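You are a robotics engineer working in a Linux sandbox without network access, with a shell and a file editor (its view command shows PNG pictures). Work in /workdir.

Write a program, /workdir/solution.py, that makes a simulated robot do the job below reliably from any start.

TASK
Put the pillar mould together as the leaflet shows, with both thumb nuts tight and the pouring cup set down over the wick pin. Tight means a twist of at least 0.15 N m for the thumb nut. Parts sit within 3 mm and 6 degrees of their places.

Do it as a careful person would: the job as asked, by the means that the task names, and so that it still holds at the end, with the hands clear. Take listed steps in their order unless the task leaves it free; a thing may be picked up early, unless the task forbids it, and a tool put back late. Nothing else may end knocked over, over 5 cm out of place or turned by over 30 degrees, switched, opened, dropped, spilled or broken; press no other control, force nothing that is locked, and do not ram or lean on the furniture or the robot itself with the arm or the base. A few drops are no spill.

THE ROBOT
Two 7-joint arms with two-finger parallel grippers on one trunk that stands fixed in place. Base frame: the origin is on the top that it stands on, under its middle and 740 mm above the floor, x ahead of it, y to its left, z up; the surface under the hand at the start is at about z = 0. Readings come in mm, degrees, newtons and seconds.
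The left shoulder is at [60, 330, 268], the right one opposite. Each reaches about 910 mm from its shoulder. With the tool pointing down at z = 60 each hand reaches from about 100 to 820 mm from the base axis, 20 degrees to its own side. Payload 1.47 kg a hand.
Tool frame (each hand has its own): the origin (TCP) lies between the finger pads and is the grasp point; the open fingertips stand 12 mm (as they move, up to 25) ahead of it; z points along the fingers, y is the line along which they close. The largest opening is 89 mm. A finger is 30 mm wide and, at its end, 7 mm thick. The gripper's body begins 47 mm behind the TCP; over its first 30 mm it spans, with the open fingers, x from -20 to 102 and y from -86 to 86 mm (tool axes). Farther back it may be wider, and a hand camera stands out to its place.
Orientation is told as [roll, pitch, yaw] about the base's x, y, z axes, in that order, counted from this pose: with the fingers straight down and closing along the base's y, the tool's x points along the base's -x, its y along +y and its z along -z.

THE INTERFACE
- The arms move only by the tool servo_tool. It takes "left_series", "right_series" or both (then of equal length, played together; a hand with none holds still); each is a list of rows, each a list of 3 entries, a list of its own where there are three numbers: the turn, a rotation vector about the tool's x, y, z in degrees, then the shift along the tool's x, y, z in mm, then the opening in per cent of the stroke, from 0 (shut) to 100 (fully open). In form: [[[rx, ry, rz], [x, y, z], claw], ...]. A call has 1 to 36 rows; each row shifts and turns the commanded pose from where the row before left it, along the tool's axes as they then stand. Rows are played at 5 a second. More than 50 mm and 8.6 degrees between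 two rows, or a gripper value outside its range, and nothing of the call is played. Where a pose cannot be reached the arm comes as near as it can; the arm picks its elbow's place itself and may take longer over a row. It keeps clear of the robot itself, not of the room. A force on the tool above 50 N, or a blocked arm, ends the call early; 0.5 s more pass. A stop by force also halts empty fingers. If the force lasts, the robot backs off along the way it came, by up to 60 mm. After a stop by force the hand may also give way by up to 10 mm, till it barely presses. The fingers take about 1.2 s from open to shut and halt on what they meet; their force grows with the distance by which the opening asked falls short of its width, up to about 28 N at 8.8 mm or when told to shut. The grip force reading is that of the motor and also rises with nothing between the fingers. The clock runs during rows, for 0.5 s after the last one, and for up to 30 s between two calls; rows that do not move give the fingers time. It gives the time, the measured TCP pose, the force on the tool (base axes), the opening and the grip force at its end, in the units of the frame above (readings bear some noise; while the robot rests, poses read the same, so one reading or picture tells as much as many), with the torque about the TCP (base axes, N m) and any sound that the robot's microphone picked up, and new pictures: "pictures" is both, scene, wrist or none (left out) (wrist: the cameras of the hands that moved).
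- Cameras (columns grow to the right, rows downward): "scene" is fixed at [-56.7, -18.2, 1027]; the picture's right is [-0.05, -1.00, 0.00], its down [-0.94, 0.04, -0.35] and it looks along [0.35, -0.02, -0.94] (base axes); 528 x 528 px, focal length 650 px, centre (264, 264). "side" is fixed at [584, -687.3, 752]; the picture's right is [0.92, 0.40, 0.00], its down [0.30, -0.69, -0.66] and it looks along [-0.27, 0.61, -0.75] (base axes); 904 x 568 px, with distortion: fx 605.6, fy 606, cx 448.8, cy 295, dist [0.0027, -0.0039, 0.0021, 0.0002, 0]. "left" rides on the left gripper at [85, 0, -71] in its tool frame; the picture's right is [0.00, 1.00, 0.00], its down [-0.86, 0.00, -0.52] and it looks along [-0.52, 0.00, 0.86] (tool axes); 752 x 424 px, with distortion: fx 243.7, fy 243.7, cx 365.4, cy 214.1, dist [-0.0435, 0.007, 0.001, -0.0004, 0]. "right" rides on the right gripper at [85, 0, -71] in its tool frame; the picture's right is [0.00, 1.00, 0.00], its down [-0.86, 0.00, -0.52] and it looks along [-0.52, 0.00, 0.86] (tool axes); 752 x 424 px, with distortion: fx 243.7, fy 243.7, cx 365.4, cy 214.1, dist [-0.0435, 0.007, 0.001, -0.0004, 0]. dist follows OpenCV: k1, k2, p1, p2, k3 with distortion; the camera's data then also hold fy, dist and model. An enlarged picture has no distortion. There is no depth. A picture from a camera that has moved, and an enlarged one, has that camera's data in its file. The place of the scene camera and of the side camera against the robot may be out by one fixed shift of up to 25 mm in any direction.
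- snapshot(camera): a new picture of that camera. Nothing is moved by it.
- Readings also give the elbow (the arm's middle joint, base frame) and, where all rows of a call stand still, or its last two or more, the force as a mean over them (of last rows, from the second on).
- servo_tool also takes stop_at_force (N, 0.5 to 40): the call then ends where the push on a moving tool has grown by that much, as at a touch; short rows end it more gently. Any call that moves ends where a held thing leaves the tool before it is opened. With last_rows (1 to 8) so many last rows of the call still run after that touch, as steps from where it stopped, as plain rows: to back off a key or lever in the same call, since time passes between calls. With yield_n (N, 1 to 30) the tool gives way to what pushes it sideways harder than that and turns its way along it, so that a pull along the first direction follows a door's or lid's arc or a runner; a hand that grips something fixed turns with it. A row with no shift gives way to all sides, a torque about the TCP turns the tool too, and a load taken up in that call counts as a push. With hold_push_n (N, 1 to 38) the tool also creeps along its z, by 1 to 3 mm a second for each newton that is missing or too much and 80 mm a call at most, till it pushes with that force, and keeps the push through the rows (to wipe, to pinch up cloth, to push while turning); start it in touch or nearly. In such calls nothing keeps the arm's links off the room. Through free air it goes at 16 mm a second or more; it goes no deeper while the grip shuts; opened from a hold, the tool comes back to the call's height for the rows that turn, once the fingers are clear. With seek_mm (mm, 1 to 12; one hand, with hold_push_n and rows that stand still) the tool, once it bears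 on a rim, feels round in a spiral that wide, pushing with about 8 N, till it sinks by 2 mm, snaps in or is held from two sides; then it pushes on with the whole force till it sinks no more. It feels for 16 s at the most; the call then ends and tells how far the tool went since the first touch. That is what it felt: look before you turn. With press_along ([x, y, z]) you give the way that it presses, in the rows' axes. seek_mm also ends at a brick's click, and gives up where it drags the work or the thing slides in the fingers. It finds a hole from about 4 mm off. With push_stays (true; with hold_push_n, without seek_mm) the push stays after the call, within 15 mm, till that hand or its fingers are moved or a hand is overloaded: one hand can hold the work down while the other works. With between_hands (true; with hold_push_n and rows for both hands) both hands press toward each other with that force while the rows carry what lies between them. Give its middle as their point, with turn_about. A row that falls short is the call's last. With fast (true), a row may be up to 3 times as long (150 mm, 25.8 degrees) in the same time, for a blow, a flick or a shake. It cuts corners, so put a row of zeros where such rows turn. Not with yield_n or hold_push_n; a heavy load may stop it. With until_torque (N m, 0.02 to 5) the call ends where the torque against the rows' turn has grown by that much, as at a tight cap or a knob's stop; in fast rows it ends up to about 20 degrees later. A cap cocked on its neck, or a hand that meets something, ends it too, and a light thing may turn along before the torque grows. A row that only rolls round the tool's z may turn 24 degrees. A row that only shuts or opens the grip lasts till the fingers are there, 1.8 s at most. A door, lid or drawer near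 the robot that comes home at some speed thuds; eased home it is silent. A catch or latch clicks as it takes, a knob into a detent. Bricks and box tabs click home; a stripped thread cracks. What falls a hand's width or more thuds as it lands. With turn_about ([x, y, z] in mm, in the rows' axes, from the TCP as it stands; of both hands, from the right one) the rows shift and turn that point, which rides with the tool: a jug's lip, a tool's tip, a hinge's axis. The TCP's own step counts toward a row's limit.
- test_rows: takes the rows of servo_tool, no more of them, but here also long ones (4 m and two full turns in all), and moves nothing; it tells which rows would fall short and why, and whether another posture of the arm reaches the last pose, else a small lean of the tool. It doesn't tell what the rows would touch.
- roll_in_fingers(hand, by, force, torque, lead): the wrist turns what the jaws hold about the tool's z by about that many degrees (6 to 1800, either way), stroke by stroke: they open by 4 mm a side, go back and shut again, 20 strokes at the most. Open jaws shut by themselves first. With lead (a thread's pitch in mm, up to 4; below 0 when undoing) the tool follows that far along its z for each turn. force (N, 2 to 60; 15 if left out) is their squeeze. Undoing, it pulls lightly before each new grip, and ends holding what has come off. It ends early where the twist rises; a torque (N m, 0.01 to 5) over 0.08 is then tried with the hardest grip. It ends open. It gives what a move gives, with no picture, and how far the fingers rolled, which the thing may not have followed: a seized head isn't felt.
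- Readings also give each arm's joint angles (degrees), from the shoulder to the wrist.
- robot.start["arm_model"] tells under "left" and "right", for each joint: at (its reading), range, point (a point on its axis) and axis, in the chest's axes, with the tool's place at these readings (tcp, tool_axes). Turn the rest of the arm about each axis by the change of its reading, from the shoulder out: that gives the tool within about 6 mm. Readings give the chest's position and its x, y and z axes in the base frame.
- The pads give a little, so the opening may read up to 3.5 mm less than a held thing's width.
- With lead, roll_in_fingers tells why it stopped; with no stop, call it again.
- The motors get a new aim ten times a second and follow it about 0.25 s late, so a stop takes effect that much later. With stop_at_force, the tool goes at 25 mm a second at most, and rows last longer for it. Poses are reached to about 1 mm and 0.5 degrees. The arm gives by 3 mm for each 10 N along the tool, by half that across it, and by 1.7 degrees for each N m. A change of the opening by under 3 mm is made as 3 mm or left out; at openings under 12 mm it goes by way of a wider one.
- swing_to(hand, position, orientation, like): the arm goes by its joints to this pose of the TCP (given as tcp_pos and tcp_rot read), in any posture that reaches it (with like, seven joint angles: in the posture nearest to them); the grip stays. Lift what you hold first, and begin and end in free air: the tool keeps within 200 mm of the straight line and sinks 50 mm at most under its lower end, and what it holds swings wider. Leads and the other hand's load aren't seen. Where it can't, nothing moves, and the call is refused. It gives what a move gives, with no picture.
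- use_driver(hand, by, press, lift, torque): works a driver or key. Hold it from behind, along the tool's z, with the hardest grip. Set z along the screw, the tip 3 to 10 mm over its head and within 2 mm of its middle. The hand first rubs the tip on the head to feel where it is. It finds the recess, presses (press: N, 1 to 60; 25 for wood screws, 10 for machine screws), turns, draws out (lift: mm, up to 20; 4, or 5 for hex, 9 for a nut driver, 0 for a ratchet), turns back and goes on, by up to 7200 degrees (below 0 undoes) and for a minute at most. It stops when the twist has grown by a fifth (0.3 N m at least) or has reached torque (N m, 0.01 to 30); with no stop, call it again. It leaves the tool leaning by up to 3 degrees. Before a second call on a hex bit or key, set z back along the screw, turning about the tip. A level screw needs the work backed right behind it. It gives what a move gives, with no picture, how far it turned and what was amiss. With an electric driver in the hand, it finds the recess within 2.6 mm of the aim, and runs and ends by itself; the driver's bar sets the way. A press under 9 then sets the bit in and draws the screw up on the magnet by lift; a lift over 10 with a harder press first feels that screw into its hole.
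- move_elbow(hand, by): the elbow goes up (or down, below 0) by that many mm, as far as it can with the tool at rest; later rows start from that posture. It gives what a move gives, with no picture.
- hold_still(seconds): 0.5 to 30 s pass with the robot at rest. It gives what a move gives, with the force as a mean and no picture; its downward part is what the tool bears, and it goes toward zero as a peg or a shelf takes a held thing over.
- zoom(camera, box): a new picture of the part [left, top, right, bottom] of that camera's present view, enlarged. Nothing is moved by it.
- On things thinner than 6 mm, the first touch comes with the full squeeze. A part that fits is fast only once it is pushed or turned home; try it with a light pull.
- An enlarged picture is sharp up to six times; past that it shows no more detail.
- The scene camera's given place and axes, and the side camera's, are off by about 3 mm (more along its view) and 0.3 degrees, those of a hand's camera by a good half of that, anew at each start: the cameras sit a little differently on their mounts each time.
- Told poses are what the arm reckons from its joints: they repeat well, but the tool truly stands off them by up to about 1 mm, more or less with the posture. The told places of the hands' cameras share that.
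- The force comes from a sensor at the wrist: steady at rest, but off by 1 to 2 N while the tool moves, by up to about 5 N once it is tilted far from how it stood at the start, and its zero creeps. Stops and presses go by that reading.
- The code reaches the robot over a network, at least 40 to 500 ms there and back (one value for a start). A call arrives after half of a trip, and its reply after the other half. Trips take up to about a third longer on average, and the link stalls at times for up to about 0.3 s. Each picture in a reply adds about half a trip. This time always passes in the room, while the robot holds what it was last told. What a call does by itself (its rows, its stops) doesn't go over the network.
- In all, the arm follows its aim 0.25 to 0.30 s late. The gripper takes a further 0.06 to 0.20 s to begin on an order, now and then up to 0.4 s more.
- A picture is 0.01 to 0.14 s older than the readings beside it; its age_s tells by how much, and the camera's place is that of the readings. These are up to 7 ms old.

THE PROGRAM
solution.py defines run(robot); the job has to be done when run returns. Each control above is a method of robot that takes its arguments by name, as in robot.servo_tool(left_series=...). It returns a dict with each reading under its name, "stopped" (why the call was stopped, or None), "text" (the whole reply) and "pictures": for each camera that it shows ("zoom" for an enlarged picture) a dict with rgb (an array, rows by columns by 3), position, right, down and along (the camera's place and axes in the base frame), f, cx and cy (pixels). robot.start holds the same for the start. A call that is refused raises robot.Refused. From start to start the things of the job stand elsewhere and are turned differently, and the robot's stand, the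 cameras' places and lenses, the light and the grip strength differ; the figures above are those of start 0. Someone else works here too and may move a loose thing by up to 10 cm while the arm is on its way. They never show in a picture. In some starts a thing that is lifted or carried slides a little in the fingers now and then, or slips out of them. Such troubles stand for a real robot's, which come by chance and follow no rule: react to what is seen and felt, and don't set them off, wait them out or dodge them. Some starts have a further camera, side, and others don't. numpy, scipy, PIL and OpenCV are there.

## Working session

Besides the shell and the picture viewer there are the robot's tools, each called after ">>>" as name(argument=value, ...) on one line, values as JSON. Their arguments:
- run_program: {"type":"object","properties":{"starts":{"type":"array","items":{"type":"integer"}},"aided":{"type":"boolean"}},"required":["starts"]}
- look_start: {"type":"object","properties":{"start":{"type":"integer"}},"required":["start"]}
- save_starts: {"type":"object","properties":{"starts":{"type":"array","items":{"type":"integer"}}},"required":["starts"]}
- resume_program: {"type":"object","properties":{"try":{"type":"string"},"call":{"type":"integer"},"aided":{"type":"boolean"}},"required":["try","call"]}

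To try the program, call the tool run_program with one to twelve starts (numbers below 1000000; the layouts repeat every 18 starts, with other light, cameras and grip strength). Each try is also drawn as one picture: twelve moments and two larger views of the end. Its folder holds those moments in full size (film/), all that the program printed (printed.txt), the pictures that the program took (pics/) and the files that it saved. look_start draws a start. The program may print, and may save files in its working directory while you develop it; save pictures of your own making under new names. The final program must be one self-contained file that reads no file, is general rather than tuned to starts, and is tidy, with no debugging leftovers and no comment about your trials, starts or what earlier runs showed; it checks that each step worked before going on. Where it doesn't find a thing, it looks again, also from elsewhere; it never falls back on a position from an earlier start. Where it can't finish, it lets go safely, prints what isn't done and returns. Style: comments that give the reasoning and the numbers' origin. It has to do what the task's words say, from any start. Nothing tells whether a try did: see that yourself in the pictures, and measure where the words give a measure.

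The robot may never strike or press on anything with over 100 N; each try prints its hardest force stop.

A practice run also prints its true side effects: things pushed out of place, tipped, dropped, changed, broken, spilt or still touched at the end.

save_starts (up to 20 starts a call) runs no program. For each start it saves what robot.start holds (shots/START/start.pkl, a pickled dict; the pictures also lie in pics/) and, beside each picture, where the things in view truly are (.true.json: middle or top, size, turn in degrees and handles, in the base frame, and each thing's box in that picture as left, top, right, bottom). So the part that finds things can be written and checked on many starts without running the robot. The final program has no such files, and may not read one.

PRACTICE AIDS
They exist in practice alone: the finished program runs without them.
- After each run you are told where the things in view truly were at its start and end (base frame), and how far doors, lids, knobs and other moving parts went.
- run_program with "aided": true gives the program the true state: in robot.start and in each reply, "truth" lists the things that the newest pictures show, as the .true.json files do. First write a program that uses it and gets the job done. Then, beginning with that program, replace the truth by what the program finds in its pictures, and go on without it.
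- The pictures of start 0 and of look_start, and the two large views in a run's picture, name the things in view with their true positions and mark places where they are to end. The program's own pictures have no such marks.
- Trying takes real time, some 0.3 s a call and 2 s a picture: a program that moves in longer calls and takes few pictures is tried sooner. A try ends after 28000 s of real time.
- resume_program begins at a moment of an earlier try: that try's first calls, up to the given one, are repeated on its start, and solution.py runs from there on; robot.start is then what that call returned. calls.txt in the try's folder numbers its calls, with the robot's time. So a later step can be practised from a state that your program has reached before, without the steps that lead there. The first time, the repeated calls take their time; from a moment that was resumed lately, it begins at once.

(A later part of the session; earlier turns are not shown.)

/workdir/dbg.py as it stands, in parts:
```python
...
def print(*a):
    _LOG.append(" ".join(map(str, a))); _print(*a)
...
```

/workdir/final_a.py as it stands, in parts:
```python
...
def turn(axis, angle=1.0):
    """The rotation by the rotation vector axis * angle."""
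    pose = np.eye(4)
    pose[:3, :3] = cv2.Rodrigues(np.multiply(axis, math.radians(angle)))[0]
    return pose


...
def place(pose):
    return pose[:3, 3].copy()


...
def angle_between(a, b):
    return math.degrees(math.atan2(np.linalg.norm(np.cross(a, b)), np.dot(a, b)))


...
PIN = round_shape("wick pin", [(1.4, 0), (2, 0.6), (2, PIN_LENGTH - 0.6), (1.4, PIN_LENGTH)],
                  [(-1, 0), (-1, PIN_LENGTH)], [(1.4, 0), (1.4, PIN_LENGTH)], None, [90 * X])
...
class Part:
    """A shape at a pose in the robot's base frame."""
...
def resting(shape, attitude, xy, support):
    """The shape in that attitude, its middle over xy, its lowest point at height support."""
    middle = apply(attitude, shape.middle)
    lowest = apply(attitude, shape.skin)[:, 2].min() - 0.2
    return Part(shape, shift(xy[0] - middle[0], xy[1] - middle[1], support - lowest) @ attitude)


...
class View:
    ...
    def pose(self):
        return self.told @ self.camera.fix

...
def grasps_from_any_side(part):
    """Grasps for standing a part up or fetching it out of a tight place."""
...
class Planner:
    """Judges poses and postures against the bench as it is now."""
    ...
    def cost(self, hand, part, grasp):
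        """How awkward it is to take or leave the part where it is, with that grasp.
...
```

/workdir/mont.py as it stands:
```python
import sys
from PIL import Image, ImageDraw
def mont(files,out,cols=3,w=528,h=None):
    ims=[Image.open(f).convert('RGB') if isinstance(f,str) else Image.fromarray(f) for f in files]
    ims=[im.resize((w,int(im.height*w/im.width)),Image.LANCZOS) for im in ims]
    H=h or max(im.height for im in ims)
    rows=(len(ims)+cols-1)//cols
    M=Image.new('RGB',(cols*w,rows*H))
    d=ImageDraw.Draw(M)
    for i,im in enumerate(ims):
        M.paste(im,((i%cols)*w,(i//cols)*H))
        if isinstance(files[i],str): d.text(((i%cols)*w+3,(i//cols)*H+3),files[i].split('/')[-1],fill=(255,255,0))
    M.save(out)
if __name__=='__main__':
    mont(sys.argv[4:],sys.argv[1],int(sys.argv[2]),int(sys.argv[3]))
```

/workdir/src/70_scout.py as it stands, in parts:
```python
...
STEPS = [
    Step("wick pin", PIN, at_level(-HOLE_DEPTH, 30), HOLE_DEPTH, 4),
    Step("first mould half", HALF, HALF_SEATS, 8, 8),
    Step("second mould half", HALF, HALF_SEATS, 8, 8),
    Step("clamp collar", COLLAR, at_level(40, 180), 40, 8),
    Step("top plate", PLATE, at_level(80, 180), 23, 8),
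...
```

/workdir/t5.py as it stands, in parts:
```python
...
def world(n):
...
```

```bash
cd /workdir && cat src/80_job.py
```

```text
# ----------------------------------------------------------------------------------------
# The job
# ----------------------------------------------------------------------------------------

TIGHT = 0.21  # N m: the task's 0.15 with room for the sensor's error; much more makes the pads slip
MOST_SETBACKS = 16  # at any one task
MOST_HUNTS = 3  # searches of the whole bench that find nothing
RUN_UP = 20.0  # the fingers go this far along their own length to a part, and from it
# Where a part does not go in, it is tried at these offsets: along the line of sight, in
# which the pictures are least sure, and across it. Each chamfer takes up about 1.5 mm.
POKES = [(0, 0), (1.5, 0), (-1.5, 0), (0, 1.5), (0, -1.5), (3.2, 0), (-3.2, 0), (0, 3), (0, -3)]


class Job:
    def __init__(self, robot):
        self.robot, self.rig = robot, Rig(robot)
        self.scout, self.bench, self.hands = Scout(self.rig), self.rig.bench, self.rig.hands
        self.calibrated = self.checked = False
        self.unsure = False  # whether things may have moved since they were last looked over
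        self.tight = set()  # of steps

    def tasks(self):
        """What is left to do, in the leaflet's order: (words, action, its arguments)."""
        tasks = [] if self.calibrated else [("find the parts", self.get_bearings)]
        for step in STEPS:
            if step not in self.bench.fitted:
                tasks.append((f"fit the {step.name}", self.fit_part, step))
            if step.shape is NUT and step not in self.tight:
                tasks.append((f"tighten the {step.name}", self.tighten, step))
        return tasks + ([] if self.checked else [("check the wick pin", self.check_pin)])

    def run(self):
        try:
            self.work()
            print("The mould is put together, both nuts are tight and the cup is on.")
        except GiveUp as reason:
            print(f"Giving up: {reason}. Not done: {', '.join(task[0] for task in self.tasks())}.")
        self.withdraw()

    def work(self):
        setbacks, mending = collections.Counter(), False
        while self.tasks():
            words, action, *arguments = self.tasks()[0]
            try:
                if mending:
                    self.recover()
                    mending = False
                else:
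                    action(*arguments)
            except (Setback, self.robot.Refused) as setback:
                print(f"Setback while trying to {words}: {setback}.")
                mending = True
                self.unsure |= (not isinstance(setback, OutOfReach)
                                or any(hand.load for hand in self.hands))
                setbacks[words] += 1
                if setbacks[words] > MOST_SETBACKS:
                    raise GiveUp("too many setbacks") from None

    # -- tasks ----------------------------------------------------------------------------

    def get_bearings(self):
        self.scout.find_base()
        for hand in self.hands[::-1]:
            self.scout.calibrate(hand)
        self.bench.site, self.calibrated = self.bench.base.pose, True
        self.scout.survey()

    def fit_part(self, step):
        lean = np.zeros(3)  # of the wick pin's top, over which the cup has to go
        if step.shape is CUP:
            lean[:2] = self.scout.sight_pin()[0].axis[:2] * PIN_LENGTH
        hand, seat = self.fetch(step)
        try:
            self.insert(hand, step, seat, lean)
        except Setback:
            # A part that slips out right over its place may well land on it.
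            hand.rest(1.5)
            if hand.load or math.dist(place(hand.pose)[:2], place(self.bench.base.pose)[:2]) > 70:
                raise
        self.release(hand)
        if not self.scout.inspect(step, seat):
            raise Setback(f"the {step.name} is not on its seat")

    def tighten(self, step):
        """Run the nut down its stud till it takes the torque, and check that it is down."""
        bench, seat = self.bench, shift(0, 0, -THREAD_LENGTH) @ step.seats[0]
        down, planner = Part(NUT, bench.base.pose @ seat), Planner(bench, without=step)
        hand, grasp = min(itertools.product(self.hands, grasps_from_above(NUT)), key=lambda way:
                          planner.cost(way[0], down, way[1])
                          + math.dist(place(way[0].pose), down.middle) / 100)
        self.rig.park(hand.other)
        self.rig.swing_over(hand, down.pose @ grasp.pose)
        hand.set_opening(grasp.width + 12)
        height = bench.fitted[step][2, 3] - seat[2, 3]
        # The hand drifts a little with each stroke and takes the loose mould along. So it makes
        # two turns at a time and is then set again, a little toward the mould's own place:
        # the more so, the better the nut is on its thread.
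        for _ in range(10):
            self.scout.sight_base(hand)
            lowest = place(bench.base.pose @ seat @ grasp.pose)
            back = place(bench.site @ seat @ grasp.pose) - lowest
            lowest += unit(back) * max(0, min(np.linalg.norm(back) - 0.4, 2.5 - height / 2))
            # The fingers follow the thread down, but have to stay clear of the plate.
            tool = pointing_down(lowest + max(height, 2) * Z, heading(-hand.aim[:3, 0]))
            hand.move(at_height(tool, hand.aim[2, 3]))
            if not hand.feel(tool, 6):
                raise Setback(f"the fingers touched something beside the {step.name}")
            tight = hand.roll(720, TIGHT)
            height = hand.pose[2, 3] - lowest[2]
            if tight:
                break
        self.rig.rise(hand)
        if not (self.scout.inspect(step, seat) and tight
                and bench.fitted[step][2, 3] < seat[2, 3] + 2):
            raise Setback(f"the {step.name} has not come down tight on the plate")
        if step.name.startswith("second"):  # it has drawn the plate down: try the first again
            self.tight.clear()
        self.tight.add(step)

    def check_pin(self):
        """The cup slides on the wick pin, and must not have drawn it up."""
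        if not self.scout.pin_is_down():
            self.bench.fitted.pop(STEPS[0])
            raise GiveUp("the wick pin has been drawn out of its hole")
        self.checked = True

    # -- fetching -------------------------------------------------------------------------

    def free_seats(self, step):
        taken = [apply(pose, step.shape.middle) for done, pose in self.bench.fitted.items()
                 if done.shape is step.shape]
        return [seat for seat in step.seats
                if all(math.dist(apply(seat, step.shape.middle), spot) > 10 for spot in taken)]

    def plan(self, step, parts):
        """The best (cost, hand, grasp, seat, part) for the step; no hand if there is none."""
        def fitting(part, seats):
            return *Planner(self.bench, part).fitting(self.hands, part, seats), part

        seats = self.free_seats(step)
        if step.shape is HALF and len(parts) == len(seats) == 2:
            # The wrists turn less than a full turn, so it matters which half goes on which side.
            pairs = [[fitting(part, [seat]) for part, seat in zip(parts, order)]
                     for order in (seats, seats[::-1])]
            plans = min(pairs, key=lambda pair: sum(min(plan[0], 50) for plan in pair))
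        else:
            plans = [fitting(part, seats) for part in parts]
        return min(plans, key=lambda plan: plan[0])

    def fetch(self, step):
        """Take a part for the step, standing it up first if need be. Returns hand and seat."""
        for _ in range(6):
            parts = [part for part in self.bench.loose if part.shape is step.shape]
            if not parts:
                trouble = Setback if self.scout.vain_hunts < MOST_HUNTS else GiveUp
                raise trouble(f"the {step.name} is not to be found")
            # One that has fallen on the mould would be in the other's way.
            parts = [part for part in parts if self.bench.on_mould(part)] or parts
            _, hand, grasp, seat, part = self.plan(step, parts)
            if hand is None and step.shape is PIN and part.tilt > 70:  # its ends are alike
                part.turn_over()
                _, hand, grasp, seat, part = self.plan(step, parts)
            if hand is None:
                self.stage(parts)
            elif self.pick(hand, part, grasp):
                return hand, seat
        raise Setback(f"the {step.name} does not come to lie so that it can be fitted")

    def stage(self, parts):
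        for part in sorted(parts, key=lambda part: part.tilt):
            plan = Planner(self.bench, part).staging(self.hands, part)
            if plan:
                hand, grasp, goal = plan
                if self.pick(hand, part, grasp):
                    self.set_down(hand, goal.pose, settled(goal))
                return
        for part in parts:
            if not part.views:
                return self.scout.doubt(part, part)
            plan = Planner(self.bench, part).shoving(self.hands, part)
            if plan:
                return self.shove(part, *plan)
        for hand in self.hands:  # what failed before deserves another chance now
            hand.shunned.clear()
        raise Setback(f"no hand gets at the {parts[0].shape.name}")

    def shove(self, part, hand, push, way):
        """Slide a part that no grasp gets at into the open, and see how it has come to lie."""
        tool = part.pose @ push.pose
        self.rig.park(hand.other)
        self.rig.swing_over(hand, tool)
        hand.set_opening(0)
        hand.shunned.append(tool)  # should it fail, another push is tried
        if hand.feel(tool, 3):
            hand.feel(shift(way) @ tool, 5)  # more would drag the mould along
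            part.pose = shift(place(hand.pose) - place(tool) - 5 * unit(way)) @ part.pose
            hand.feel(shift(-4 * unit(way)) @ hand.aim, 5)
        self.rig.rise(hand)
        hand.set_opening(STROKE)
        self.scout.doubt(part, part)

    def pick(self, hand, part, grasp):
        """Look at the part closely and take it; False if it lies so that the grasp won't do."""
        def tool(back=0.0):
            pose = part.pose @ grasp.pose
            if angle_between(pose[:3, 2], -Z) < 2.5:  # no more than the error of the pictures
                pose = about(place(pose), least_turn(pose[:3, 2], -Z)) @ pose
            return pose @ shift(0, 0, -back)

        def poised():
            """Above the part's top, from where the fingers come down and then go straight in."""
            gap = lowest_point(tool(RUN_UP)) - part.skin[:, 2].max()
            return shift(0, 0, max(0, 12 - gap)) @ tool(RUN_UP)

        def will_do():
            return (alike(tool(), planned, 15, 12)
                    and Planner(self.bench, part).room(tool(), grasp.width) > 0.5)

        name, planned = part.shape.name, tool()
        views = [self.rig.look_across(hand, part, tool())]
        if not (self.scout.confirm(part, views, 8) and will_do()):
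            return False
        self.rig.park(hand.other)
        self.rig.swing_over(hand, tool())
        hand.set_opening(grasp.width + PLAY)
        if not hand.feel(poised(), 4, step=10):
            hand.shunned.append(tool())
            raise Setback(f"something is in the way above the {name}")
        views.append(hand.look_at(part.corners, 10))
        if not (self.scout.confirm(part, views, 4) and will_do()):
            return False
        hand.move(poised())
        if hand.feel(tool(RUN_UP), 4):
            hand.feel(tool(), 4)
        if math.dist(place(hand.pose), place(tool())) > 3:
            hand.shunned.append(tool())
            raise Setback(f"the fingers touched something beside the {name}")
        if part.shape is PIN and part.tilt > 25 and not grasp.tip[:2].any():
            # The fingertips have to bear on what the pin lies on, or they ride over it.
            hand.feel(shift(0, 0, -5) @ hand.aim, 3)
            hand.play([shift(0, 0, -1.2) @ hand.aim])
        hand.set_opening(0)
        # A rubber half gives by 4 mm.
        if not max(grasp.width - 5.5, 1.5) < hand.width < grasp.width + 1.3:
            hand.set_opening(grasp.width + PLAY)
            raise Setback(f"the fingers did not close on the {name}")
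        hand.load = Load(part, grasp, hand.pose, hand.width)
        self.bench.loose.remove(part)
        if not hand.feel(shift(0, 0, 30) @ hand.aim, 15):
            raise Setback(f"the {name} does not come free")
        return True

    # -- placing --------------------------------------------------------------------------

    def insert(self, hand, step, seat, lean):
        bench = self.bench

        def tool(height, aside=0.0):
            return bench.base.pose @ seat @ shift(0, aside, height) @ inverse(hand.load.pose)

        def sight():
            self.scout.sight_load(hand)
            if hand.faces(place(bench.base.pose) + BASE_TOP * Z):  # a leaning hand may not
                self.scout.sight_base(hand)

        def lower(goal):
            """Straight over the goal first, then down to it."""
            hand.move(at_height(goal, max(goal[2, 3], hand.aim[2, 3])))
            if not hand.feel(goal, 4):
                raise Setback(f"the {step.name} touched something above its place")

        # A half comes down a little outward, clear of its mate.
        aside, hover = 3.0 * (step.shape is HALF), step.entry + 9
        # In mm a row. A touch at more than 5 mm a second pivots the long pin in the fingers.
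        pace = 1.0 if step.shape is PIN else 2.5
        self.rig.swing_over(hand, tool(0, aside))
        sight()
        if step.shape is PIN:
            # How far the pin stands out of the fingers is felt on the floor beside its hole.
            lower(tool(hover + 20, 9))
            if hand.feel(tool(step.entry - 25, 9), 2, pace):
                raise Setback("the wick pin does not reach the floor of the pocket")
            felt = at_height(hand.load.at(hand.pose).pose, BOARD_TOP + POCKET_FLOOR)
            hand.load.pose = inverse(hand.pose) @ felt
            hand.move(tool(hover, 9))
        lower(tool(hover, aside))
        ahead = unit((place(hand.pose @ hand.load.pose) - apply(hand.pose, CAMERA)) * (1, 1, 0))
        # A nut that hangs on its stud by friction slides down to the thread once it is let go,
        # and the plate to its seat if a fingertip below it has caught on a half.
        gates = [(step.entry, 0, {NUT: 6, PLATE: 5.5}.get(step.shape, 1.5), np.eye(4))]
        if step.shape is CUP:
            # Over the pin's top first. From then on it stays on the pin, or it would draw it out.
            gates = [(step.entry, step.entry - 10, 1.5, shift(lean)), (7, 0, 1.5, np.eye(4))]
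        for entry, end, tolerance, lead in gates:
            for along, across in POKES:
                sight()
                offset = lead @ shift(along * ahead + across * np.cross(Z, ahead))
                bias = hand.home_in(offset @ tool(entry + 1.5), place(hand.load.pose), step.push)
                if bias is not None:
                    hand.feel(bias @ offset @ tool(end - 3), step.push, pace)
                if hand.pose[2, 3] < tool(end + tolerance)[2, 3]:
                    break
                hand.move(at_height(hand.aim, tool(entry + 7.5)[2, 3]))
            else:
                if entry == step.entry:
                    raise Setback(f"the {step.name} does not go home")

    def set_down(self, hand, pose, result):
        """Lower the load toward that pose till it touches, and let go."""
        tool = pose @ inverse(hand.load.pose)
        self.rig.swing_over(hand, tool)
        hand.feel(shift(0, 0, -6) @ tool, 3)
        self.bench.loose.append(result)
        self.release(hand)

    def release(self, hand):
        if hand.load:
            width, hand.load = hand.load.grasp.width, None
            hand.set_opening(width + PLAY)
            hand.feel(hand.aim @ shift(0, 0, -RUN_UP - 10), 8, step=10)
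        self.rig.rise(hand)

    # -- setbacks -------------------------------------------------------------------------

    def empty_hands(self):
        """Put back what a hand still holds, and bring both up to the travelling height."""
        for hand in self.hands:
            if hand.load:
                origin = Part(hand.load.shape, hand.load.origin)
                self.set_down(hand, origin.pose, origin)
            self.rig.rise(hand)

    def recover(self):
        """Look everything over: a part may have landed on its seat, or knocked another one off."""
        self.empty_hands()
        if self.calibrated and self.unsure:
            scout, fitted = self.scout, self.bench.fitted
            scout.find_base()
            scout.survey()
            done = [step for step in STEPS if step in fitted]
            # While the next part is astray, it may lie on the fitted ones and hide them.
            if all(map(self.account_for, [step for step in STEPS if step not in fitted][:1])):
                for step in done:
                    if step.shape is done[-1].shape and not step.shape.is_round:
                        scout.inspect(step, fitted[step])
        self.unsure = False

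    def account_for(self, step):
        """If the step's part is missing, look for it on its seat and then all over."""
        scout = self.scout
        for seat in self.free_seats(step)[:1 + (step.shape is HALF)]:
            if scout.missing(step.shape):
                scout.inspect(step, seat)
        if scout.missing(step.shape) and scout.vain_hunts < MOST_HUNTS:
            scout.hunt(step.shape)
        return not scout.missing(step.shape)

    def withdraw(self):
        """Leave with the hands empty and clear, whatever has happened."""
        for action in (self.empty_hands, self.empty_hands,
                       *(functools.partial(self.rig.park, hand) for hand in self.hands)):
            try:
                action()
            except (Setback, self.robot.Refused) as setback:
                print(f"Setback while withdrawing: {setback}.")


def run(robot):
    Job(robot).run()
```

```bash
cd /workdir && cat L; ./L 56_69 | cut -c1-220 | head -90
```

```text
#!/bin/bash
# L run_start [grep pattern] [cols] : compact log
r=${1%_*}; s=${1#*_}; [ "$r" = "$1" ] && s='*'
d=$(ls -d /workdir/runs/$(printf %03d $r)_start$s | head -1); shift
grep -vE "swing<|move<travel|set_opening<pick.*F\(-?0\.[0-9],-?0\.[0-9],-?0\.[0-9]\).*w(2[12]|6[3-9]|7[0-9]|4[23])" $d/log.txt | grep -E "${1:-.}" | cut -c1-${2:-200}
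   fit1 find_base<get_bearings mould base (311.06,78.59,66.97) yaw 90.23 tilt 0.06 share 0.99 moved (1.1,0.6,-2.5) (0.0,-0.1,0.2)
   fit2 calibrate<get_bearings mould base (313.27,80.27,69.50) yaw -89.85 tilt 0.01 share 0.92 moved (2.2,1.7,-0.0) (0.0,0.0,-0.1) fix [-1.4  -0.99 -3.23] [-0.03  0.01  0.06]
   fit3 calibrate<get_bearings mould base (313.27,80.20,69.50) yaw -89.98 tilt 0.00 share 0.95 moved (-0.0,-0.1,0.0) (0.0,-0.0,-0.1) fix [-0.17 -0.52  3.77] [-0.11  0.12  0.07]
   fit4 find_stand<survey pin stand (362.90,230.28,20.75) yaw 0.13 tilt 0.00 share 0.97 moved (0.9,0.1,-0.0) (-0.0,0.0,-1.9)
   fit5 review<recognise wick pin (362.52,230.38,74.49) yaw 0.13 tilt 0.10 share 0.99 moved (-0.5,0.1,-0.0) (-0.0,0.1,-0.0)
   NOTED recognise<holds_pin wick pin (362.52,230.38,74.49) yaw 0.13 tilt 0.10 truth [([363.0, 230.0, 75.0], -90.0, 0)]
   fit6 by_colour [177.27 -40.11] mould half (182.50,-72.20,48.80) yaw -127.79 tilt 0.01 score 0.93
   NOTED glimpse<find_coloured mould half (182.50,-72.20,48.80) yaw -127.79 tilt 0.01 truth [([182.0, -72.0, 49.0], -128.0, 0), ([149.0, 13.0, 17.0], -15.0, 90)]
   fit7 by_colour [174.95  31.77] mould half (149.08,13.22,17.09) yaw -15.28 tilt 89.85 score 0.82
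   NOTED glimpse<find_coloured mould half (149.08,13.22,17.09) yaw -15.28 tilt 89.85 truth [([182.0, -72.0, 49.0], -128.0, 0), ([149.0, 13.0, 17.0], -15.0, 90)]
   fit8 by_colour [ 249.4  -139.82] clamp collar (248.08,-140.08,20.38) yaw -90.03 tilt 0.28 score 0.99
   NOTED glimpse<find_coloured clamp collar (248.08,-140.08,20.38) yaw -90.03 tilt 0.28 truth [([248.0, -140.0, 21.0], -90.0, 0)]
   fit9 by_colour [ 467.74 -246.16] thumb nut (467.40,-245.93,17.13) yaw -0.01 tilt 0.07 score 0.80
   fit10 by_colour [ 467.74 -246.16] pouring cup (473.59,-239.11,32.03) yaw 78.60 tilt 90.01 score 0.26
   NOTED glimpse<find_coloured thumb nut (467.40,-245.93,17.13) yaw -0.01 tilt 0.07 truth [([436.0, -7.0, 16.0], 72.0, 0), ([467.0, -246.0, 16.0], -60.0, 0)]
   fit11 by_colour [423.26 403.65] thumb nut (406.42,398.07,21.43) yaw -63.76 tilt 90.03 score 0.50
   fit12 by_colour [423.26 403.65] pouring cup (424.64,397.25,24.54) yaw -0.00 tilt 0.18 score 0.96
   NOTED glimpse<find_coloured pouring cup (424.64,397.25,24.54) yaw -0.00 tilt 0.18 truth [([425.0, 397.0, 25.0], 158.0, 0)]
   fit13 by_colour [436.74  -7.82] thumb nut (436.47,-7.48,16.59) yaw 0.00 tilt 0.03 score 0.93
   fit14 by_colour [436.74  -7.82] pouring cup (445.49,-26.48,31.99) yaw -73.86 tilt 90.05 score 0.26
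   NOTED glimpse<find_coloured thumb nut (436.47,-7.48,16.59) yaw 0.00 tilt 0.03 truth [([436.0, -7.0, 16.0], 72.0, 0), ([467.0, -246.0, 16.0], -60.0, 0)]
   fit15 find_plate<survey top plate (353.51,-140.19,21.37) yaw 90.05 tilt 0.21 share 0.96 moved (1.5,-0.4,4.4) (-0.1,0.2,0.0)
   NOTED glimpse<find_plate top plate (353.51,-140.19,21.37) yaw 90.05 tilt 0.21 truth [([353.0, -140.0, 21.0], -90.0, 0)]
   fit16 review<confirm wick pin (362.99,230.31,74.48) yaw 0.13 tilt 0.32 share 1.00 moved (0.2,0.0,-0.0) (0.1,0.2,-0.0)
#49 test_rows every row is in reach
#50 t82 set_opening<pick L (363.0,230.5,192.4) (0.1,0.2,-89.9) F(0.1,0.0,0.4) Tz0.0 w14.5
#51 t83 feel<pick L (363.2,230.4,173.5) (0.1,0.2,-89.8) F(0.1,0.1,0.2) Tz0.0 w14.5 stop=4
   fit17 review<confirm wick pin (362.90,230.34,74.74) yaw 0.13 tilt 0.05 share 0.95 moved (0.3,-0.1,0.3) (-0.1,-0.3,0.0)
#54 t86 move<pick L (363.2,230.3,173.6) (0.1,0.2,-89.9) F(0.1,0.0,0.2) Tz0.0 w14.5
#55 t88 feel<pick L (362.7,230.1,147.0) (0.0,0.3,-89.9) F(0.0,-0.1,0.3) Tz0.0 w14.5 stop=4
#56 t89 feel<pick L (363.2,230.1,127.3) (0.1,0.3,-89.9) F(0.1,0.0,0.4) Tz0.01 w14.5 stop=4
#57 t90 set_opening<pick L (363.1,230.2,127.3) (0.1,0.3,-89.8) F(0.1,0.1,0.5) Tz0.01 w4.0
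#58 t93 feel<pick L (363.2,230.8,158.2) (0.1,0.2,-89.9) F(0.0,0.0,0.1) Tz0.0 w4.0 stop=15
#59 t94 move<rise L (362.3,230.5,282.3) (0.0,0.0,-89.9) F(0.0,-0.2,-0.1) Tz-0.01 w4.0
#61 test_rows every row is in reach
#62 t97 move<fit_part L (313.9,80.2,295.0) (7.4,-11.4,-121.7) F(0.0,0.0,0.0) Tz0.01 w4.0
DROP wick pin at [338.  81. 295.]
#63 t100 fit_part<work L (338.3,80.6,295.1) (7.3,-11.4,-121.7) F(-0.1,0.1,0.4) Tz0.01 w0.0 ['heard: thud, thud']
#64 t101 set_opening<read L (338.3,80.6,295.0) (7.3,-11.4,-121.7) F(-0.2,0.1,0.3) Tz0.01 w13.9
   fit18 sight_base<inspect mould base (313.50,80.62,69.50) yaw -89.89 tilt 0.00 share 0.96 moved (0.2,0.4,0.0) (0.0,0.0,0.1)
   fit19 inspect<fit_part wick pin (313.57,79.81,74.50) yaw -29.89 tilt 0.17 share 0.03 moved (0.1,-0.6,-0.0) (0.2,0.0,-0.0)
   fit20 inspect<fit_part wick pin (313.32,80.92,74.50) yaw -29.89 tilt 0.35 share 0.07 moved (-0.0,-0.1,0.0) (-0.3,-0.1,-0.0)
   fit21 inspect<fit_part wick pin (307.95,82.47,74.50) yaw -29.90 tilt 2.37 share 0.08 moved (-5.5,1.8,-0.0) (1.8,-1.5,0.0)
Setback while trying to fit the wick pin: the wick pin is not on its seat.
#74 t115 set_opening<look_out L (400.5,219.8,329.9) (-0.1,0.1,-179.9) F(0.2,-0.3,0.1) Tz0.0 w88.4
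   fit22 find_base<recover mould base (313.49,79.89,69.52) yaw -89.95 tilt 0.13 share 0.95 moved (-0.0,-0.7,0.0) (-0.1,-0.1,-0.1)
   fit23 review<recognise mould half (182.67,-72.09,48.94) yaw -127.80 tilt 0.01 share 0.96 moved (0.2,0.1,0.1) (0.0,-0.0,-0.0)
   NOTED recognise<survey mould half (182.67,-72.09,48.94) yaw -127.80 tilt 0.01 truth [([182.0, -72.0, 49.0], -128.0, 0), ([149.0, 13.0, 17.0], -15.0, 90)]
   fit24 review<recognise mould half (147.65,12.21,17.41) yaw -14.87 tilt 90.02 share 0.32 moved (-1.4,-1.0,0.3) (0.0,0.0,0.4)
   fit25 review<recognise mould half (149.48,13.02,17.03) yaw -15.24 tilt 89.87 share 0.99 moved (0.4,-0.2,-0.1) (-0.0,-0.1,0.0)
   NOTED recognise<survey mould half (149.48,13.02,17.03) yaw -15.24 tilt 89.87 truth [([182.0, -72.0, 49.0], -128.0, 0), ([149.0, 13.0, 17.0], -15.0, 90)]
   fit26 review<recognise clamp collar (248.44,-139.91,20.75) yaw -89.97 tilt 0.16 share 0.97 moved (0.4,0.2,0.4) (-0.0,0.2,0.1)
   NOTED recognise<survey clamp collar (248.44,-139.91,20.75) yaw -89.97 tilt 0.16 truth [([248.0, -140.0, 21.0], -90.0, 0)]
   fit27 review<recognise thumb nut (467.63,-245.78,17.96) yaw -0.02 tilt 0.04 share 0.82 moved (0.2,0.2,0.8) (-0.0,-0.0,-0.0)
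   fit28 review<recognise thumb nut (467.41,-246.19,18.79) yaw -0.10 tilt 5.01 share 0.83 moved (0.0,-0.3,1.7) (-4.3,2.5,0.0)
   NOTED recognise<survey thumb nut (467.63,-245.78,17.96) yaw -0.02 tilt 0.04 truth [([436.0, -7.0, 16.0], 72.0, 0), ([467.0, -246.0, 16.0], -60.0, 0)]
   fit29 review<recognise pouring cup (424.77,397.23,24.51) yaw -0.01 tilt 0.19 share 0.98 moved (0.1,-0.0,-0.0) (-0.2,0.0,-0.0)
   NOTED recognise<survey pouring cup (424.77,397.23,24.51) yaw -0.01 tilt 0.19 truth [([425.0, 397.0, 25.0], 158.0, 0)]
   fit30 review<recognise thumb nut (436.71,-7.49,16.81) yaw 0.01 tilt 0.06 share 0.92 moved (0.2,-0.0,0.2) (0.1,-0.0,0.0)
   NOTED recognise<survey thumb nut (436.71,-7.49,16.81) yaw 0.01 tilt 0.06 truth [([436.0, -7.0, 16.0], 72.0, 0), ([467.0, -246.0, 16.0], -60.0, 0)]
   fit31 review<recognise top plate (353.70,-140.09,21.37) yaw 90.02 tilt 0.08 share 0.94 moved (0.2,0.1,-0.0) (-0.0,0.1,-0.0)
   NOTED recognise<survey top plate (353.70,-140.09,21.37) yaw 90.02 tilt 0.08 truth [([353.0, -140.0, 21.0], -90.0, 0)]
   fit32 review<recognise wick pin (362.89,230.47,74.50) yaw 0.13 tilt 0.18 share 0.05 moved (-0.0,-0.0,0.0) (-0.2,0.0,-0.0)
   fit33 review<recognise wick pin (362.67,230.63,74.51) yaw 0.13 tilt 0.28 share 0.03 moved (-0.3,0.1,0.0) (-0.3,0.1,0.0)
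   fit34 review<recognise wick pin (362.39,229.32,74.50) yaw 0.13 tilt 0.72 share 0.07 moved (-0.5,-0.2,0.0) (0.7,0.0,0.0)
   fit35 review<recognise wick pin (362.25,230.21,74.50) yaw 0.13 tilt 0.03 share 0.01 moved (-0.6,-0.1,-0.0) (-0.0,-0.0,-0.0)
   fit36 review<recognise wick pin (362.88,230.46,74.50) yaw 0.13 tilt 0.21 share 0.06 moved (0.1,0.0,-0.0) (-0.2,-0.1,0.0)
   fit37 review<recognise wick pin (362.90,230.28,74.50) yaw 0.13 tilt 0.00 share 0.00 moved (0.0,0.0,0.0) (-0.0,-0.0,0.0)
   fit38 sight_base<inspect mould base (313.37,80.44,69.50) yaw -89.86 tilt 0.00 share 0.90 moved (-0.1,0.6,0.0) (-0.0,0.0,0.1)
   fit39 inspect<account_for wick pin (313.41,81.12,74.50) yaw -89.86 tilt 0.41 share 0.21 moved (-0.1,0.2,-0.0) (-0.4,0.1,-0.0)
   fit40 inspect<account_for wick pin (312.69,80.49,74.50) yaw -89.86 tilt 0.45 share 0.15 moved (-0.3,0.3,0.0) (0.2,-0.4,0.0)
   fit41 inspect<account_for wick pin (314.55,82.81,77.93) yaw -89.84 tilt 4.74 share 0.18 moved (1.2,2.4,3.4) (0.4,-4.7,0.0)
   fit42 SEARCH wick pin at (338,81,40) r125 3 views 8 guesses cpu 3.1 truth [([431.0, 38.0, 11.0], -110.0, 90)]
   fit43 examine<hunt wick pin (420.35,44.01,11.54) yaw 70.82 tilt 90.07 share 0.70 moved (-0.4,1.3,0.2) (0.0,0.1,0.4)
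   fit44 examine<hunt wick pin (420.34,44.01,11.52) yaw 71.43 tilt 90.50 share 0.69 moved (-0.4,1.3,0.1) (-0.3,-0.7,0.3)
   fit45 examine<hunt wick pin (427.53,41.55,11.71) yaw 70.79 tilt 90.07 share 0.66 moved (0.0,1.1,0.6) (-0.0,-0.1,-0.7)
   fit46 examine<hunt wick pin (426.72,41.78,11.49) yaw 71.16 tilt 89.39 share 0.64 moved (-0.8,1.3,0.4) (-1.1,-3.1,-0.8)
   fit47 examine<hunt wick pin (430.78,38.94,7.50) yaw -108.84 tilt 90.15 share 0.78 moved (2.7,-1.6,-1.7) (-0.1,-0.1,-0.2)
   fit48 examine<hunt wick pin (427.45,41.59,11.79) yaw -108.98 tilt 90.13 share 0.66 moved (-0.6,1.1,2.6) (-0.6,-1.6,-0.2)
   fit49 examine<hunt wick pin (420.38,44.02,11.73) yaw 70.69 tilt 90.07 share 0.68 moved (-0.2,0.0,-1.7) (0.0,0.1,-0.5)
   fit50 examine<hunt wick pin (420.45,43.98,11.64) yaw 70.70 tilt 90.20 share 0.69 moved (-0.1,0.0,-1.8) (0.0,0.1,-0.4)
   fit51 examine<hunt wick pin (431.48,37.95,11.74) yaw -108.79 tilt 89.93 share 0.83 moved (-2.6,-0.2,-0.1) (0.0,0.1,0.5)
   fit52 examine<hunt wick pin (431.98,39.89,11.22) yaw -108.34 tilt 89.41 share 0.68 moved (-2.2,1.7,-0.6) (-0.5,-1.4,0.1)
   fit53 examine<hunt wick pin (432.05,39.94,11.40) yaw -109.22 tilt 89.99 share 0.71 moved (3.9,-0.2,1.4) (0.0,0.0,-0.1)
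   fit54 examine<hunt wick pin (430.80,38.85,8.40) yaw -106.53 tilt 92.13 share 0.73 moved (2.7,-1.3,-1.6) (0.2,0.4,-0.2)
   fit55 examine<hunt wick pin (432.65,38.84,15.38) yaw 71.00 tilt 89.97 share 0.67 moved (-1.9,0.5,2.4) (0.0,0.0,-0.1)
   fit56 examine<hunt wick pin (432.12,39.95,11.72) yaw 71.11 tilt 90.34 share 0.70 moved (-2.4,1.6,-1.3) (1.1,3.1,-0.3)
   fit57 examine<hunt wick pin (420.37,43.99,11.50) yaw 70.70 tilt 90.06 share 0.69 moved (-1.0,1.4,0.6) (0.0,0.1,-1.5)
   fit58 examine<hunt wick pin (418.21,43.55,9.94) yaw 72.77 tilt 84.02 share 0.67 moved (-3.1,1.0,-0.9) (-1.1,-3.5,-0.9)
   fit59 SEARCH wick pin at (431,38,12) r88 3 views 8 guesses cpu 2.8 truth [([431.0, 38.0, 11.0], -110.0, 90)]
```

```bash
cd /workdir && ./L 56_69 "NOTED.*wick|Setback|PLAN|STAGE|stag|DROP|Giving" 220 | head -50; cat dbg.py | head -120
```

```text
   NOTED recognise<holds_pin wick pin (362.52,230.38,74.49) yaw 0.13 tilt 0.10 truth [([363.0, 230.0, 75.0], -90.0, 0)]
DROP wick pin at [338.  81. 295.]
Setback while trying to fit the wick pin: the wick pin is not on its seat.
   NOTED examine<hunt wick pin (438.76,36.64,10.49) yaw -109.90 tilt 90.00 truth [([431.0, 38.0, 11.0], -110.0, 90)]
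#148 t241 pick<stage R (412.7,45.6,34.8) (0.1,-0.1,-19.6) F(-0.6,-0.7,2.4) Tz0.01 w13.9
#171 t287 pick<stage R (177.0,132.7,34.6) (-0.1,0.2,134.6) F(-0.3,-0.8,2.1) Tz0.01 w13.9
#195 t340 pick<stage L (465.2,127.4,34.1) (0.3,0.0,45.2) F(-1.3,0.2,2.4) Tz-0.01 w13.5
#219 t390 pick<stage R (432.7,50.6,34.5) (0.0,0.1,-90.5) F(-1.1,-0.7,2.5) Tz0.0 w13.9
#243 t441 pick<stage L (465.1,127.7,34.1) (0.0,-0.1,45.8) F(-1.2,0.1,2.3) Tz-0.01 w13.9
#267 t491 pick<stage R (432.3,49.6,34.6) (0.1,0.1,-90.9) F(-0.6,-0.6,2.3) Tz0.02 w13.9
Setback while trying to fit the wick pin: the wick pin does not come to lie so that it can be fitted.
   NOTED recognise<survey wick pin (434.09,93.91,10.49) yaw -44.33 tilt 90.00 truth [([433.0, 95.0, 11.0], -44.0, 90)]
#311 t555 pick<stage R (403.0,64.7,34.6) (0.0,0.1,-133.9) F(-0.9,1.5,1.7) Tz0.01 w13.5
#335 t604 pick<stage L (464.3,96.9,34.2) (0.0,-0.1,45.3) F(-1.2,0.3,2.4) Tz0.0 w13.9
   NOTED examine<doubt wick pin (439.30,283.04,10.51) yaw 179.82 tilt 90.00 truth [([438.0, 283.0, 11.0], 179.0, 90)]
#386 t721 pick<stage L (438.5,238.5,34.1) (0.1,0.1,-90.2) F(-1.7,-0.5,2.7) Tz-0.02 w13.9
#409 t769 pick<stage L (432.1,230.2,34.2) (0.0,0.1,91.4) F(-1.6,-0.6,2.7) Tz0.01 w13.9
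#432 t824 pick<stage L (435.5,229.6,34.1) (0.0,0.0,88.7) F(-1.7,-0.2,2.7) Tz0.0 w13.9
Setback while trying to fit the wick pin: the wick pin does not come to lie so that it can be fitted.
   NOTED recognise<survey wick pin (433.79,184.92,10.51) yaw -177.84 tilt 90.00 truth [([433.0, 185.0, 11.0], -179.0, 90)]
#475 t892 pick<stage L (432.0,230.4,34.1) (0.0,0.1,91.4) F(-1.3,-0.5,1.9) Tz0.01 w14.5
#498 t947 pick<stage L (435.2,230.4,34.2) (-0.1,0.1,88.4) F(-1.7,-0.2,2.0) Tz0.02 w14.5
#521 t998 pick<stage L (432.5,231.2,34.4) (0.0,-0.1,90.9) F(-1.9,-0.2,2.1) Tz-0.01 w13.9
#544 t1051 pick<stage L (435.4,229.7,34.1) (-0.1,0.0,88.9) F(-1.9,0.0,2.2) Tz-0.01 w13.9
#567 t1100 pick<stage L (431.9,230.1,34.0) (0.0,0.1,91.3) F(-1.6,-0.3,1.8) Tz0.05 w13.9
#590 t1153 pick<stage L (435.2,231.1,34.1) (0.1,0.0,88.4) F(-1.7,-0.1,1.7) Tz0.01 w13.5
Setback while trying to fit the wick pin: the wick pin does not come to lie so that it can be fitted.
   NOTED recognise<survey wick pin (433.83,184.90,10.51) yaw -178.10 tilt 90.00 truth [([434.0, 185.0, 11.0], -179.0, 90)]
#632 t1217 pick<stage L (433.1,230.5,34.1) (-0.1,0.1,91.1) F(0.6,0.8,1.1) Tz0.01 w13.9
#655 t1269 pick<stage L (434.8,229.8,34.1) (-0.1,0.0,88.2) F(-1.6,0.1,1.9) Tz0.0 w13.9
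#678 t1318 pick<stage L (431.8,229.6,34.1) (0.0,0.2,91.7) F(-1.2,-0.1,1.7) Tz0.03 w13.9
#701 t1370 pick<stage L (435.4,229.7,34.0) (-0.2,0.0,89.1) F(-1.3,0.1,1.9) Tz0.02 w13.9
#724 t1421 pick<stage L (432.5,229.2,34.2) (0.1,0.1,91.4) F(-1.7,-0.3,1.8) Tz0.04 w13.9
#747 t1474 pick<stage L (435.6,230.3,34.1) (-0.2,0.1,88.5) F(-1.2,-0.4,1.7) Tz0.0 w13.9
Setback while trying to fit the wick pin: the wick pin does not come to lie so that it can be fitted.
   NOTED recognise<survey wick pin (433.42,184.58,10.51) yaw -178.07 tilt 90.00 truth [([433.0, 184.0, 11.0], -179.0, 90)]
#789 t1538 pick<stage L (432.5,230.7,34.1) (0.1,0.0,91.1) F(-1.8,-0.5,1.7) Tz0.0 w13.9
#812 t1592 pick<stage L (435.3,230.8,34.1) (0.0,0.1,88.8) F(-1.7,-0.4,1.5) Tz0.01 w13.9
#835 t1641 pick<stage L (432.4,230.2,34.2) (0.1,0.2,91.6) F(-1.9,-0.6,1.5) Tz0.01 w13.5
#858 t1696 pick<stage L (434.8,230.3,34.2) (0.0,0.1,88.7) F(-2.3,-0.2,1.6) Tz-0.01 w13.9
#881 t1748 pick<stage L (432.9,230.5,34.1) (0.0,-0.1,91.6) F(-2.2,-0.1,1.7) Tz0.0 w13.9
#904 t1802 pick<stage L (434.6,230.0,34.0) (-0.1,0.0,89.3) F(-2.2,0.1,1.4) Tz0.02 w13.9
Setback while trying to fit the wick pin: the wick pin does not come to lie so that it can be fitted.
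   NOTED recognise<survey wick pin (433.44,184.65,10.51) yaw -177.96 tilt 90.00 truth [([433.0, 185.0, 11.0], -179.0, 90)]
#946 t1867 pick<stage L (432.7,230.5,34.1) (-0.2,0.1,91.4) F(-2.2,-0.2,1.4) Tz0.02 w14.5
Setback while trying to fit the wick pin: the wick pin has slipped out of the fingers.
   NOTED examine<hunt wick pin (445.15,202.37,10.53) yaw -16.88 tilt 90.00 truth [([444.0, 202.0, 11.0], -17.0, 90)]
#1029 t2005 pick<stage L (457.8,245.3,34.1) (0.0,0.1,73.5) F(-2.7,-0.7,1.3) Tz0.03 w13.9
#1052 t2057 pick<stage L (430.6,229.7,34.2) (0.0,0.2,93.1) F(-2.0,-0.2,1.4) Tz0.01 w13.9
#1075 t2111 pick<stage L (436.1,230.6,33.9) (0.0,0.0,87.7) F(-2.4,-0.2,1.5) Tz0.02 w13.9


# ======== development hooks (not part of the final program) ========
import time as _time, pickle as _pickle, traceback as _tb, sys as _sys
from PIL import Image as _Image
np.set_printoptions(precision=2, suppress=True, linewidth=200)
_N = {"call": 0, "fit": 0}
_SAVE = []
_TRUTH = {}
_LOG = []
_print = print
def print(*a):
    _LOG.append(" ".join(map(str, a))); _print(*a)
def _log(*a): _LOG.append(" ".join(map(str, a)))
def _v(a, n=1): return "(" + ",".join(f"{x:.{n}f}" for x in a) + ")"
def _desc(p):
    return f"{p.shape.name} {_v(p.middle, 2)} yaw {heading(p.pose[:3,0]):.2f} tilt {p.tilt:.2f}"
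def _who():
    f = _sys._getframe(2); names = []
    while f and len(names) < 2:
        if not f.f_code.co_name.startswith(("_", "<", "play", "run", "refit")): names.append(f.f_code.co_name)
        f = f.f_back
    return "<".join(names)
class _Spy:
    def __init__(s, robot): s.r = robot; s.start = robot.start; s.Refused = robot.Refused
    def __getattr__(s, name):
        def call(**kw):
            try: r = getattr(s.r, name)(**kw)
            except s.Refused as e:
                _log(f"   REFUSED {name} {_who()} {_v(kw.get('position', ()),0)} {_v(kw.get('orientation', ()),0)} {_v(kw.get('like', ()),0)} {e}"); raise
            _N["call"] += 1
            if name in ("zoom", "snapshot"):
                for t in r.get("truth") or []: _TRUTH[t["name"]] = [u for u in r["truth"] if u["name"] == t["name"]]
                return r
            if name == "test_rows":
                _log(f"#{_N['call']} test_rows {r['text'][:300]}"); return r
            for n in ("left", "right"):
                if kw.get("hand") == n or n + "_series" in kw:
                    opt = {k: v for k, v in kw.items() if k not in ("hand", "like", "position", "orientation") and "series" not in k}
                    extra = [l for l in r["text"].split("\n") if not l.startswith(("left_", "right_", "t:", "chest", "left joints", "right joints", "stopped"))]
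                    _log(f"#{_N['call']} t{r['t']:.0f} {_who()} {n[0].upper()} {_v(r[n+'_tcp_pos'])} {_v(r[n+'_tcp_rot'])} F{_v(r[n+'_ft_force'])} Tz{r[n+'_torque'][2]} w{r[n+'_width']}"
                          + (f" q{[round(v) for v in r[n+'_joint angles']]}" if name == "swing_to" else "") + "".join(f" {k[:4]}={v}" for k, v in opt.items())
                          + ((" TOUCH" if "as much as was asked" in r["stopped"] else f" STOP {r['stopped'].split('):')[-1][:60]}") if r["stopped"] else "") + (f" {extra}" if extra else ""))
            return r
        return call
_fit = fit
def fit(part, views, spread, reach, others=(), frame=None, calibrate=None):
    fix0 = [v.camera.fix.copy() for v in views]
    out, share = _fit(part, views, spread, reach, others, frame, calibrate)
    who = _who()
    if "pose_by_colour" not in who:
        _N["fit"] += 1
        d = inverse(frame if frame is not None else shift(part.middle))
        m = d @ out.pose @ inverse(part.pose) @ inverse(d)
        _log(f"   fit{_N['fit']} {who} {_desc(out)} share {share:.2f} moved {_v(place(m))} {_v(rotation_vector(m))}"
              + (f" fix {place(calibrate.fix)} {rotation_vector(calibrate.fix)}" if calibrate else ""))
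        _SAVE.append(dict(n=_N["fit"], who=who, shape=part.shape.name, pose=part.pose, out=out.pose, share=share, spread=spread, reach=reach, frame=frame,
                          others=[(o.shape.name, o.pose) for o in others], views=[(v._id, f, v.camera.fix.copy()) for v, f in zip(views, fix0)]))
    return out, share
_pbc = pose_by_colour
def pose_by_colour(shape, views, xy, support, others=()):
    out, score = _pbc(shape, views, xy, support, others)
    _N["fit"] += 1
    _log(f"   fit{_N['fit']} by_colour {np.array(xy)} {_desc(out)} score {score:.2f}")
    _SAVE.append(dict(n=_N["fit"], who="colour", shape=shape.name, pose=out.pose, out=out.pose, share=score, xy=xy,
                      others=[(o.shape.name, o.pose) for o in others], views=[(v._id, v.camera.fix.copy(), v.camera.fix.copy()) for v in views]))
    return out, score
_search = search
def search(shape, views, bench, centre, radius):
    t = _time.process_time(); out = _search(shape, views, bench, centre, radius); known = bench.parts()
    _N["fit"] += 1
    truth = [(u["centre"], u["yaw"], u["tilt"]) for u in _TRUTH.get(shape.name, [])]
    _log(f"   fit{_N['fit']} SEARCH {shape.name} at {_v(centre,0)} r{radius:.0f} {len(views)} views {len(out)} guesses cpu {_time.process_time()-t:.1f} truth {truth}")
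    first = out[0].pose if out else shift(centre)
    _SAVE.append(dict(n=_N["fit"], who="search", shape=shape.name, pose=first, out=first, share=0, centre=centre, radius=radius, truth=truth,
                      others=[(o.shape.name, o.pose) for o in known], views=[(v._id, v.camera.fix.copy(), v.camera.fix.copy()) for v in views]))
    return out
_note = Scout.note
def _note2(self, part):
    n = len(self.bench.loose); _note(self, part)
    _log(f"   {'NOTED' if len(self.bench.loose) > n else 'not noted'} {_who()} {_desc(part)} truth {[(u['centre'], u['yaw'], u['tilt']) for u in _TRUTH.get(part.shape.name, [])]}")
Scout.note = _note2
_staging = Planner.staging
def _staging2(self, hands, part):
    t = _time.process_time(); plan = _staging(self, hands, part)
    _log(f"   STAGING {_desc(part)} -> " + (f"{plan[0].name} w{plan[1].width} c{plan[1].cost:.1f} {_desc(plan[2])}" if plan else "none") + f" cpu {_time.process_time()-t:.0f}")
    _N["fit"] += 1
    _SAVE.append(dict(n=_N["fit"], who="staging", shape=part.shape.name, pose=part.pose, out=part.pose, views=[], others=[(o.shape.name, o.pose) for o in self.bench.parts(without=part)]))
    return plan
Planner.staging = _staging2
_VIEWS = []
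_vinit = View.__init__
def _view_init(self, picture, camera, tool=None, width=None, gain=None):
    _vinit(self, picture, camera, tool, width, gain)
    self._id = len(_VIEWS)
    pic = dict(picture); pic["rgb"] = cv2.imencode(".png", np.ascontiguousarray(picture["rgb"]))[1]
    _VIEWS.append((pic, camera.name, tool, width, self.gain, _N["call"]))
View.__init__ = _view_init
_run = run
def run(robot):
    t = _time.process_time()
    try:
        _run(_Spy(robot))
    except Exception:
        _log(_tb.format_exc()); print("CRASH", _tb.format_exc().strip().split("\n")[-1])
    print("cpu", round(_time.process_time() - t), "pictures", len(_VIEWS), "calls", _N["call"])
    open("log.txt", "w").write("\n".join(_LOG) + "\n")
    _pickle.dump((_VIEWS, _SAVE), open("fits.pkl", "wb"))
```

```bash
cd /workdir && cat vt.py | head -40; cat > t30.py <<'EOF'
from t5 import *
for n in map(int, sys.argv[1:]):
    job=world(n); b=job.bench
    old=[p for p in b.loose if p.shape is PIN][0]; b.loose.remove(old)
    p=resting(PIN,turn(Z,0)@turn(X,90),(433,b.site[1,3]+105),9); b.loose.append(p)
    pl=Planner(b,p); step=STEPS[0]
    gs=grasps_from_any_side(p)
    res=collections.Counter()
    for hand in job.hands:
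        for g in gs:
            lean=angle_between((p.pose@g.pose)[:3,2],-Z)
            take=pl.cost(hand,p,g)
            cs=[pl.cost(hand,Part(PIN,b.base.pose@seat),g) for seat in step.seats]
            if min(cs)<1e9 and g.tip[2]>0:
                seat=step.seats[int(np.argmin(cs))]
                t=b.base.pose@seat@g.pose
                res[(hand.name, int(round(angle_between(t[:3,2],-Z))), take<1e9)]+=1
    print(n, place(b.base.pose), len(step.seats), len(gs), sorted(res.items()))
EOF
python3 t30.py 15 16 0 1 2 3
```

```text
"""offline tools: F=Fits(run); F.show([n..],out); F.views(n)"""
import sys,time,pickle,glob
exec(''.join(open(f).read()+'\n' for f in sorted(glob.glob('/workdir/src/[1-8]*.py'))))
import dev
from mont import mont
np.set_printoptions(precision=2,suppress=True,linewidth=200)
SH={s.name:s for s in (BASE,HALF,COLLAR,PLATE,NUT,CUP,PIN,STAND,BAR)}
def overlay(view,parts,others=()):
    im=np.clip(view.rgb,0,255).astype(np.uint8).copy()
    for part in parts:
        e=Edges(part,view,[o for o in (*others,*parts) if o is not part],0.7,False)
        if not len(e.local): continue
        for a,o in zip(view.project(apply(part.pose,e.local)),e.hits(part.pose)): cv2.circle(im,(int(a[0]*8),int(a[1]*8)),9,(0,255,0) if o else (255,0,0),-1,cv2.LINE_AA,3)
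    return im
def desc(p): return f"{p.shape.name} mid {p.middle.round(2)} yaw {heading(p.pose[:3,0]):.2f} tilt {p.tilt:.2f} axis {p.axis.round(2)}"
def rundir(r):
    r,_,s=str(r).partition('_'); return glob.glob(f'/workdir/runs/{int(r):03d}_start{s or chr(42)}')[0]
class Fits:
    def __init__(s,r):
        s.V,S=pickle.load(open(rundir(r)+'/fits.pkl','rb')); s.S={f['n']:f for f in S}
    def view(s,i,fix=None):
        pic,name,tool,width,gain,call=s.V[i]; pic=dict(pic); pic['rgb']=cv2.imdecode(pic['rgb'],1)
        c=Camera(name)
        if fix is not None: c.fix=fix
        return View(pic,c,tool,width,gain)
    def get(s,n):
        f=s.S[n]; sh=SH[f['shape']]
        return Part(sh,f['pose']),Part(sh,f['out']),[s.view(i,b) for i,a,b in f['views']],[Part(SH[a],p) for a,p in f['others']],f
    def show(s,ns,out='/workdir/v/f.png',cols=2,w=600,crop=True):
        ims=[]
        for n in ns:
            a,b,views,others,f=s.get(n)
            for v in views: ims.append(cropped(overlay(v,[b],others),v,b) if crop else overlay(v,[b],others))
        tile(ims,out,cols,w)
def cropped(im,v,p,m=25):
    px=v.project(p.skin); lo=np.clip(px.min(0)-m,0,v.size).astype(int); hi=np.clip(px.max(0)+m,0,v.size).astype(int)
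    return im[lo[1]:hi[1],lo[0]:hi[0]] if (hi-lo).min()>10 else im
def tile(ims,out='/workdir/v/f.png',cols=3,h=420):
    ims=[cv2.resize(i,None,fx=min(h/i.shape[0],1.8*h/i.shape[1]),fy=min(h/i.shape[0],1.8*h/i.shape[1]),interpolation=cv2.INTER_AREA if i.shape[0]>h else cv2.INTER_CUBIC) for i in ims]
    rows=[np.hstack([np.pad(i,((0,h+2-i.shape[0]),(0,3),(0,0))) for i in ims[k:k+cols]]) for k in range(0,len(ims),cols)]
Still running in the background as job /tmp/bash_jobs.1000/7b88d88dd8fc (pid 13758).
```

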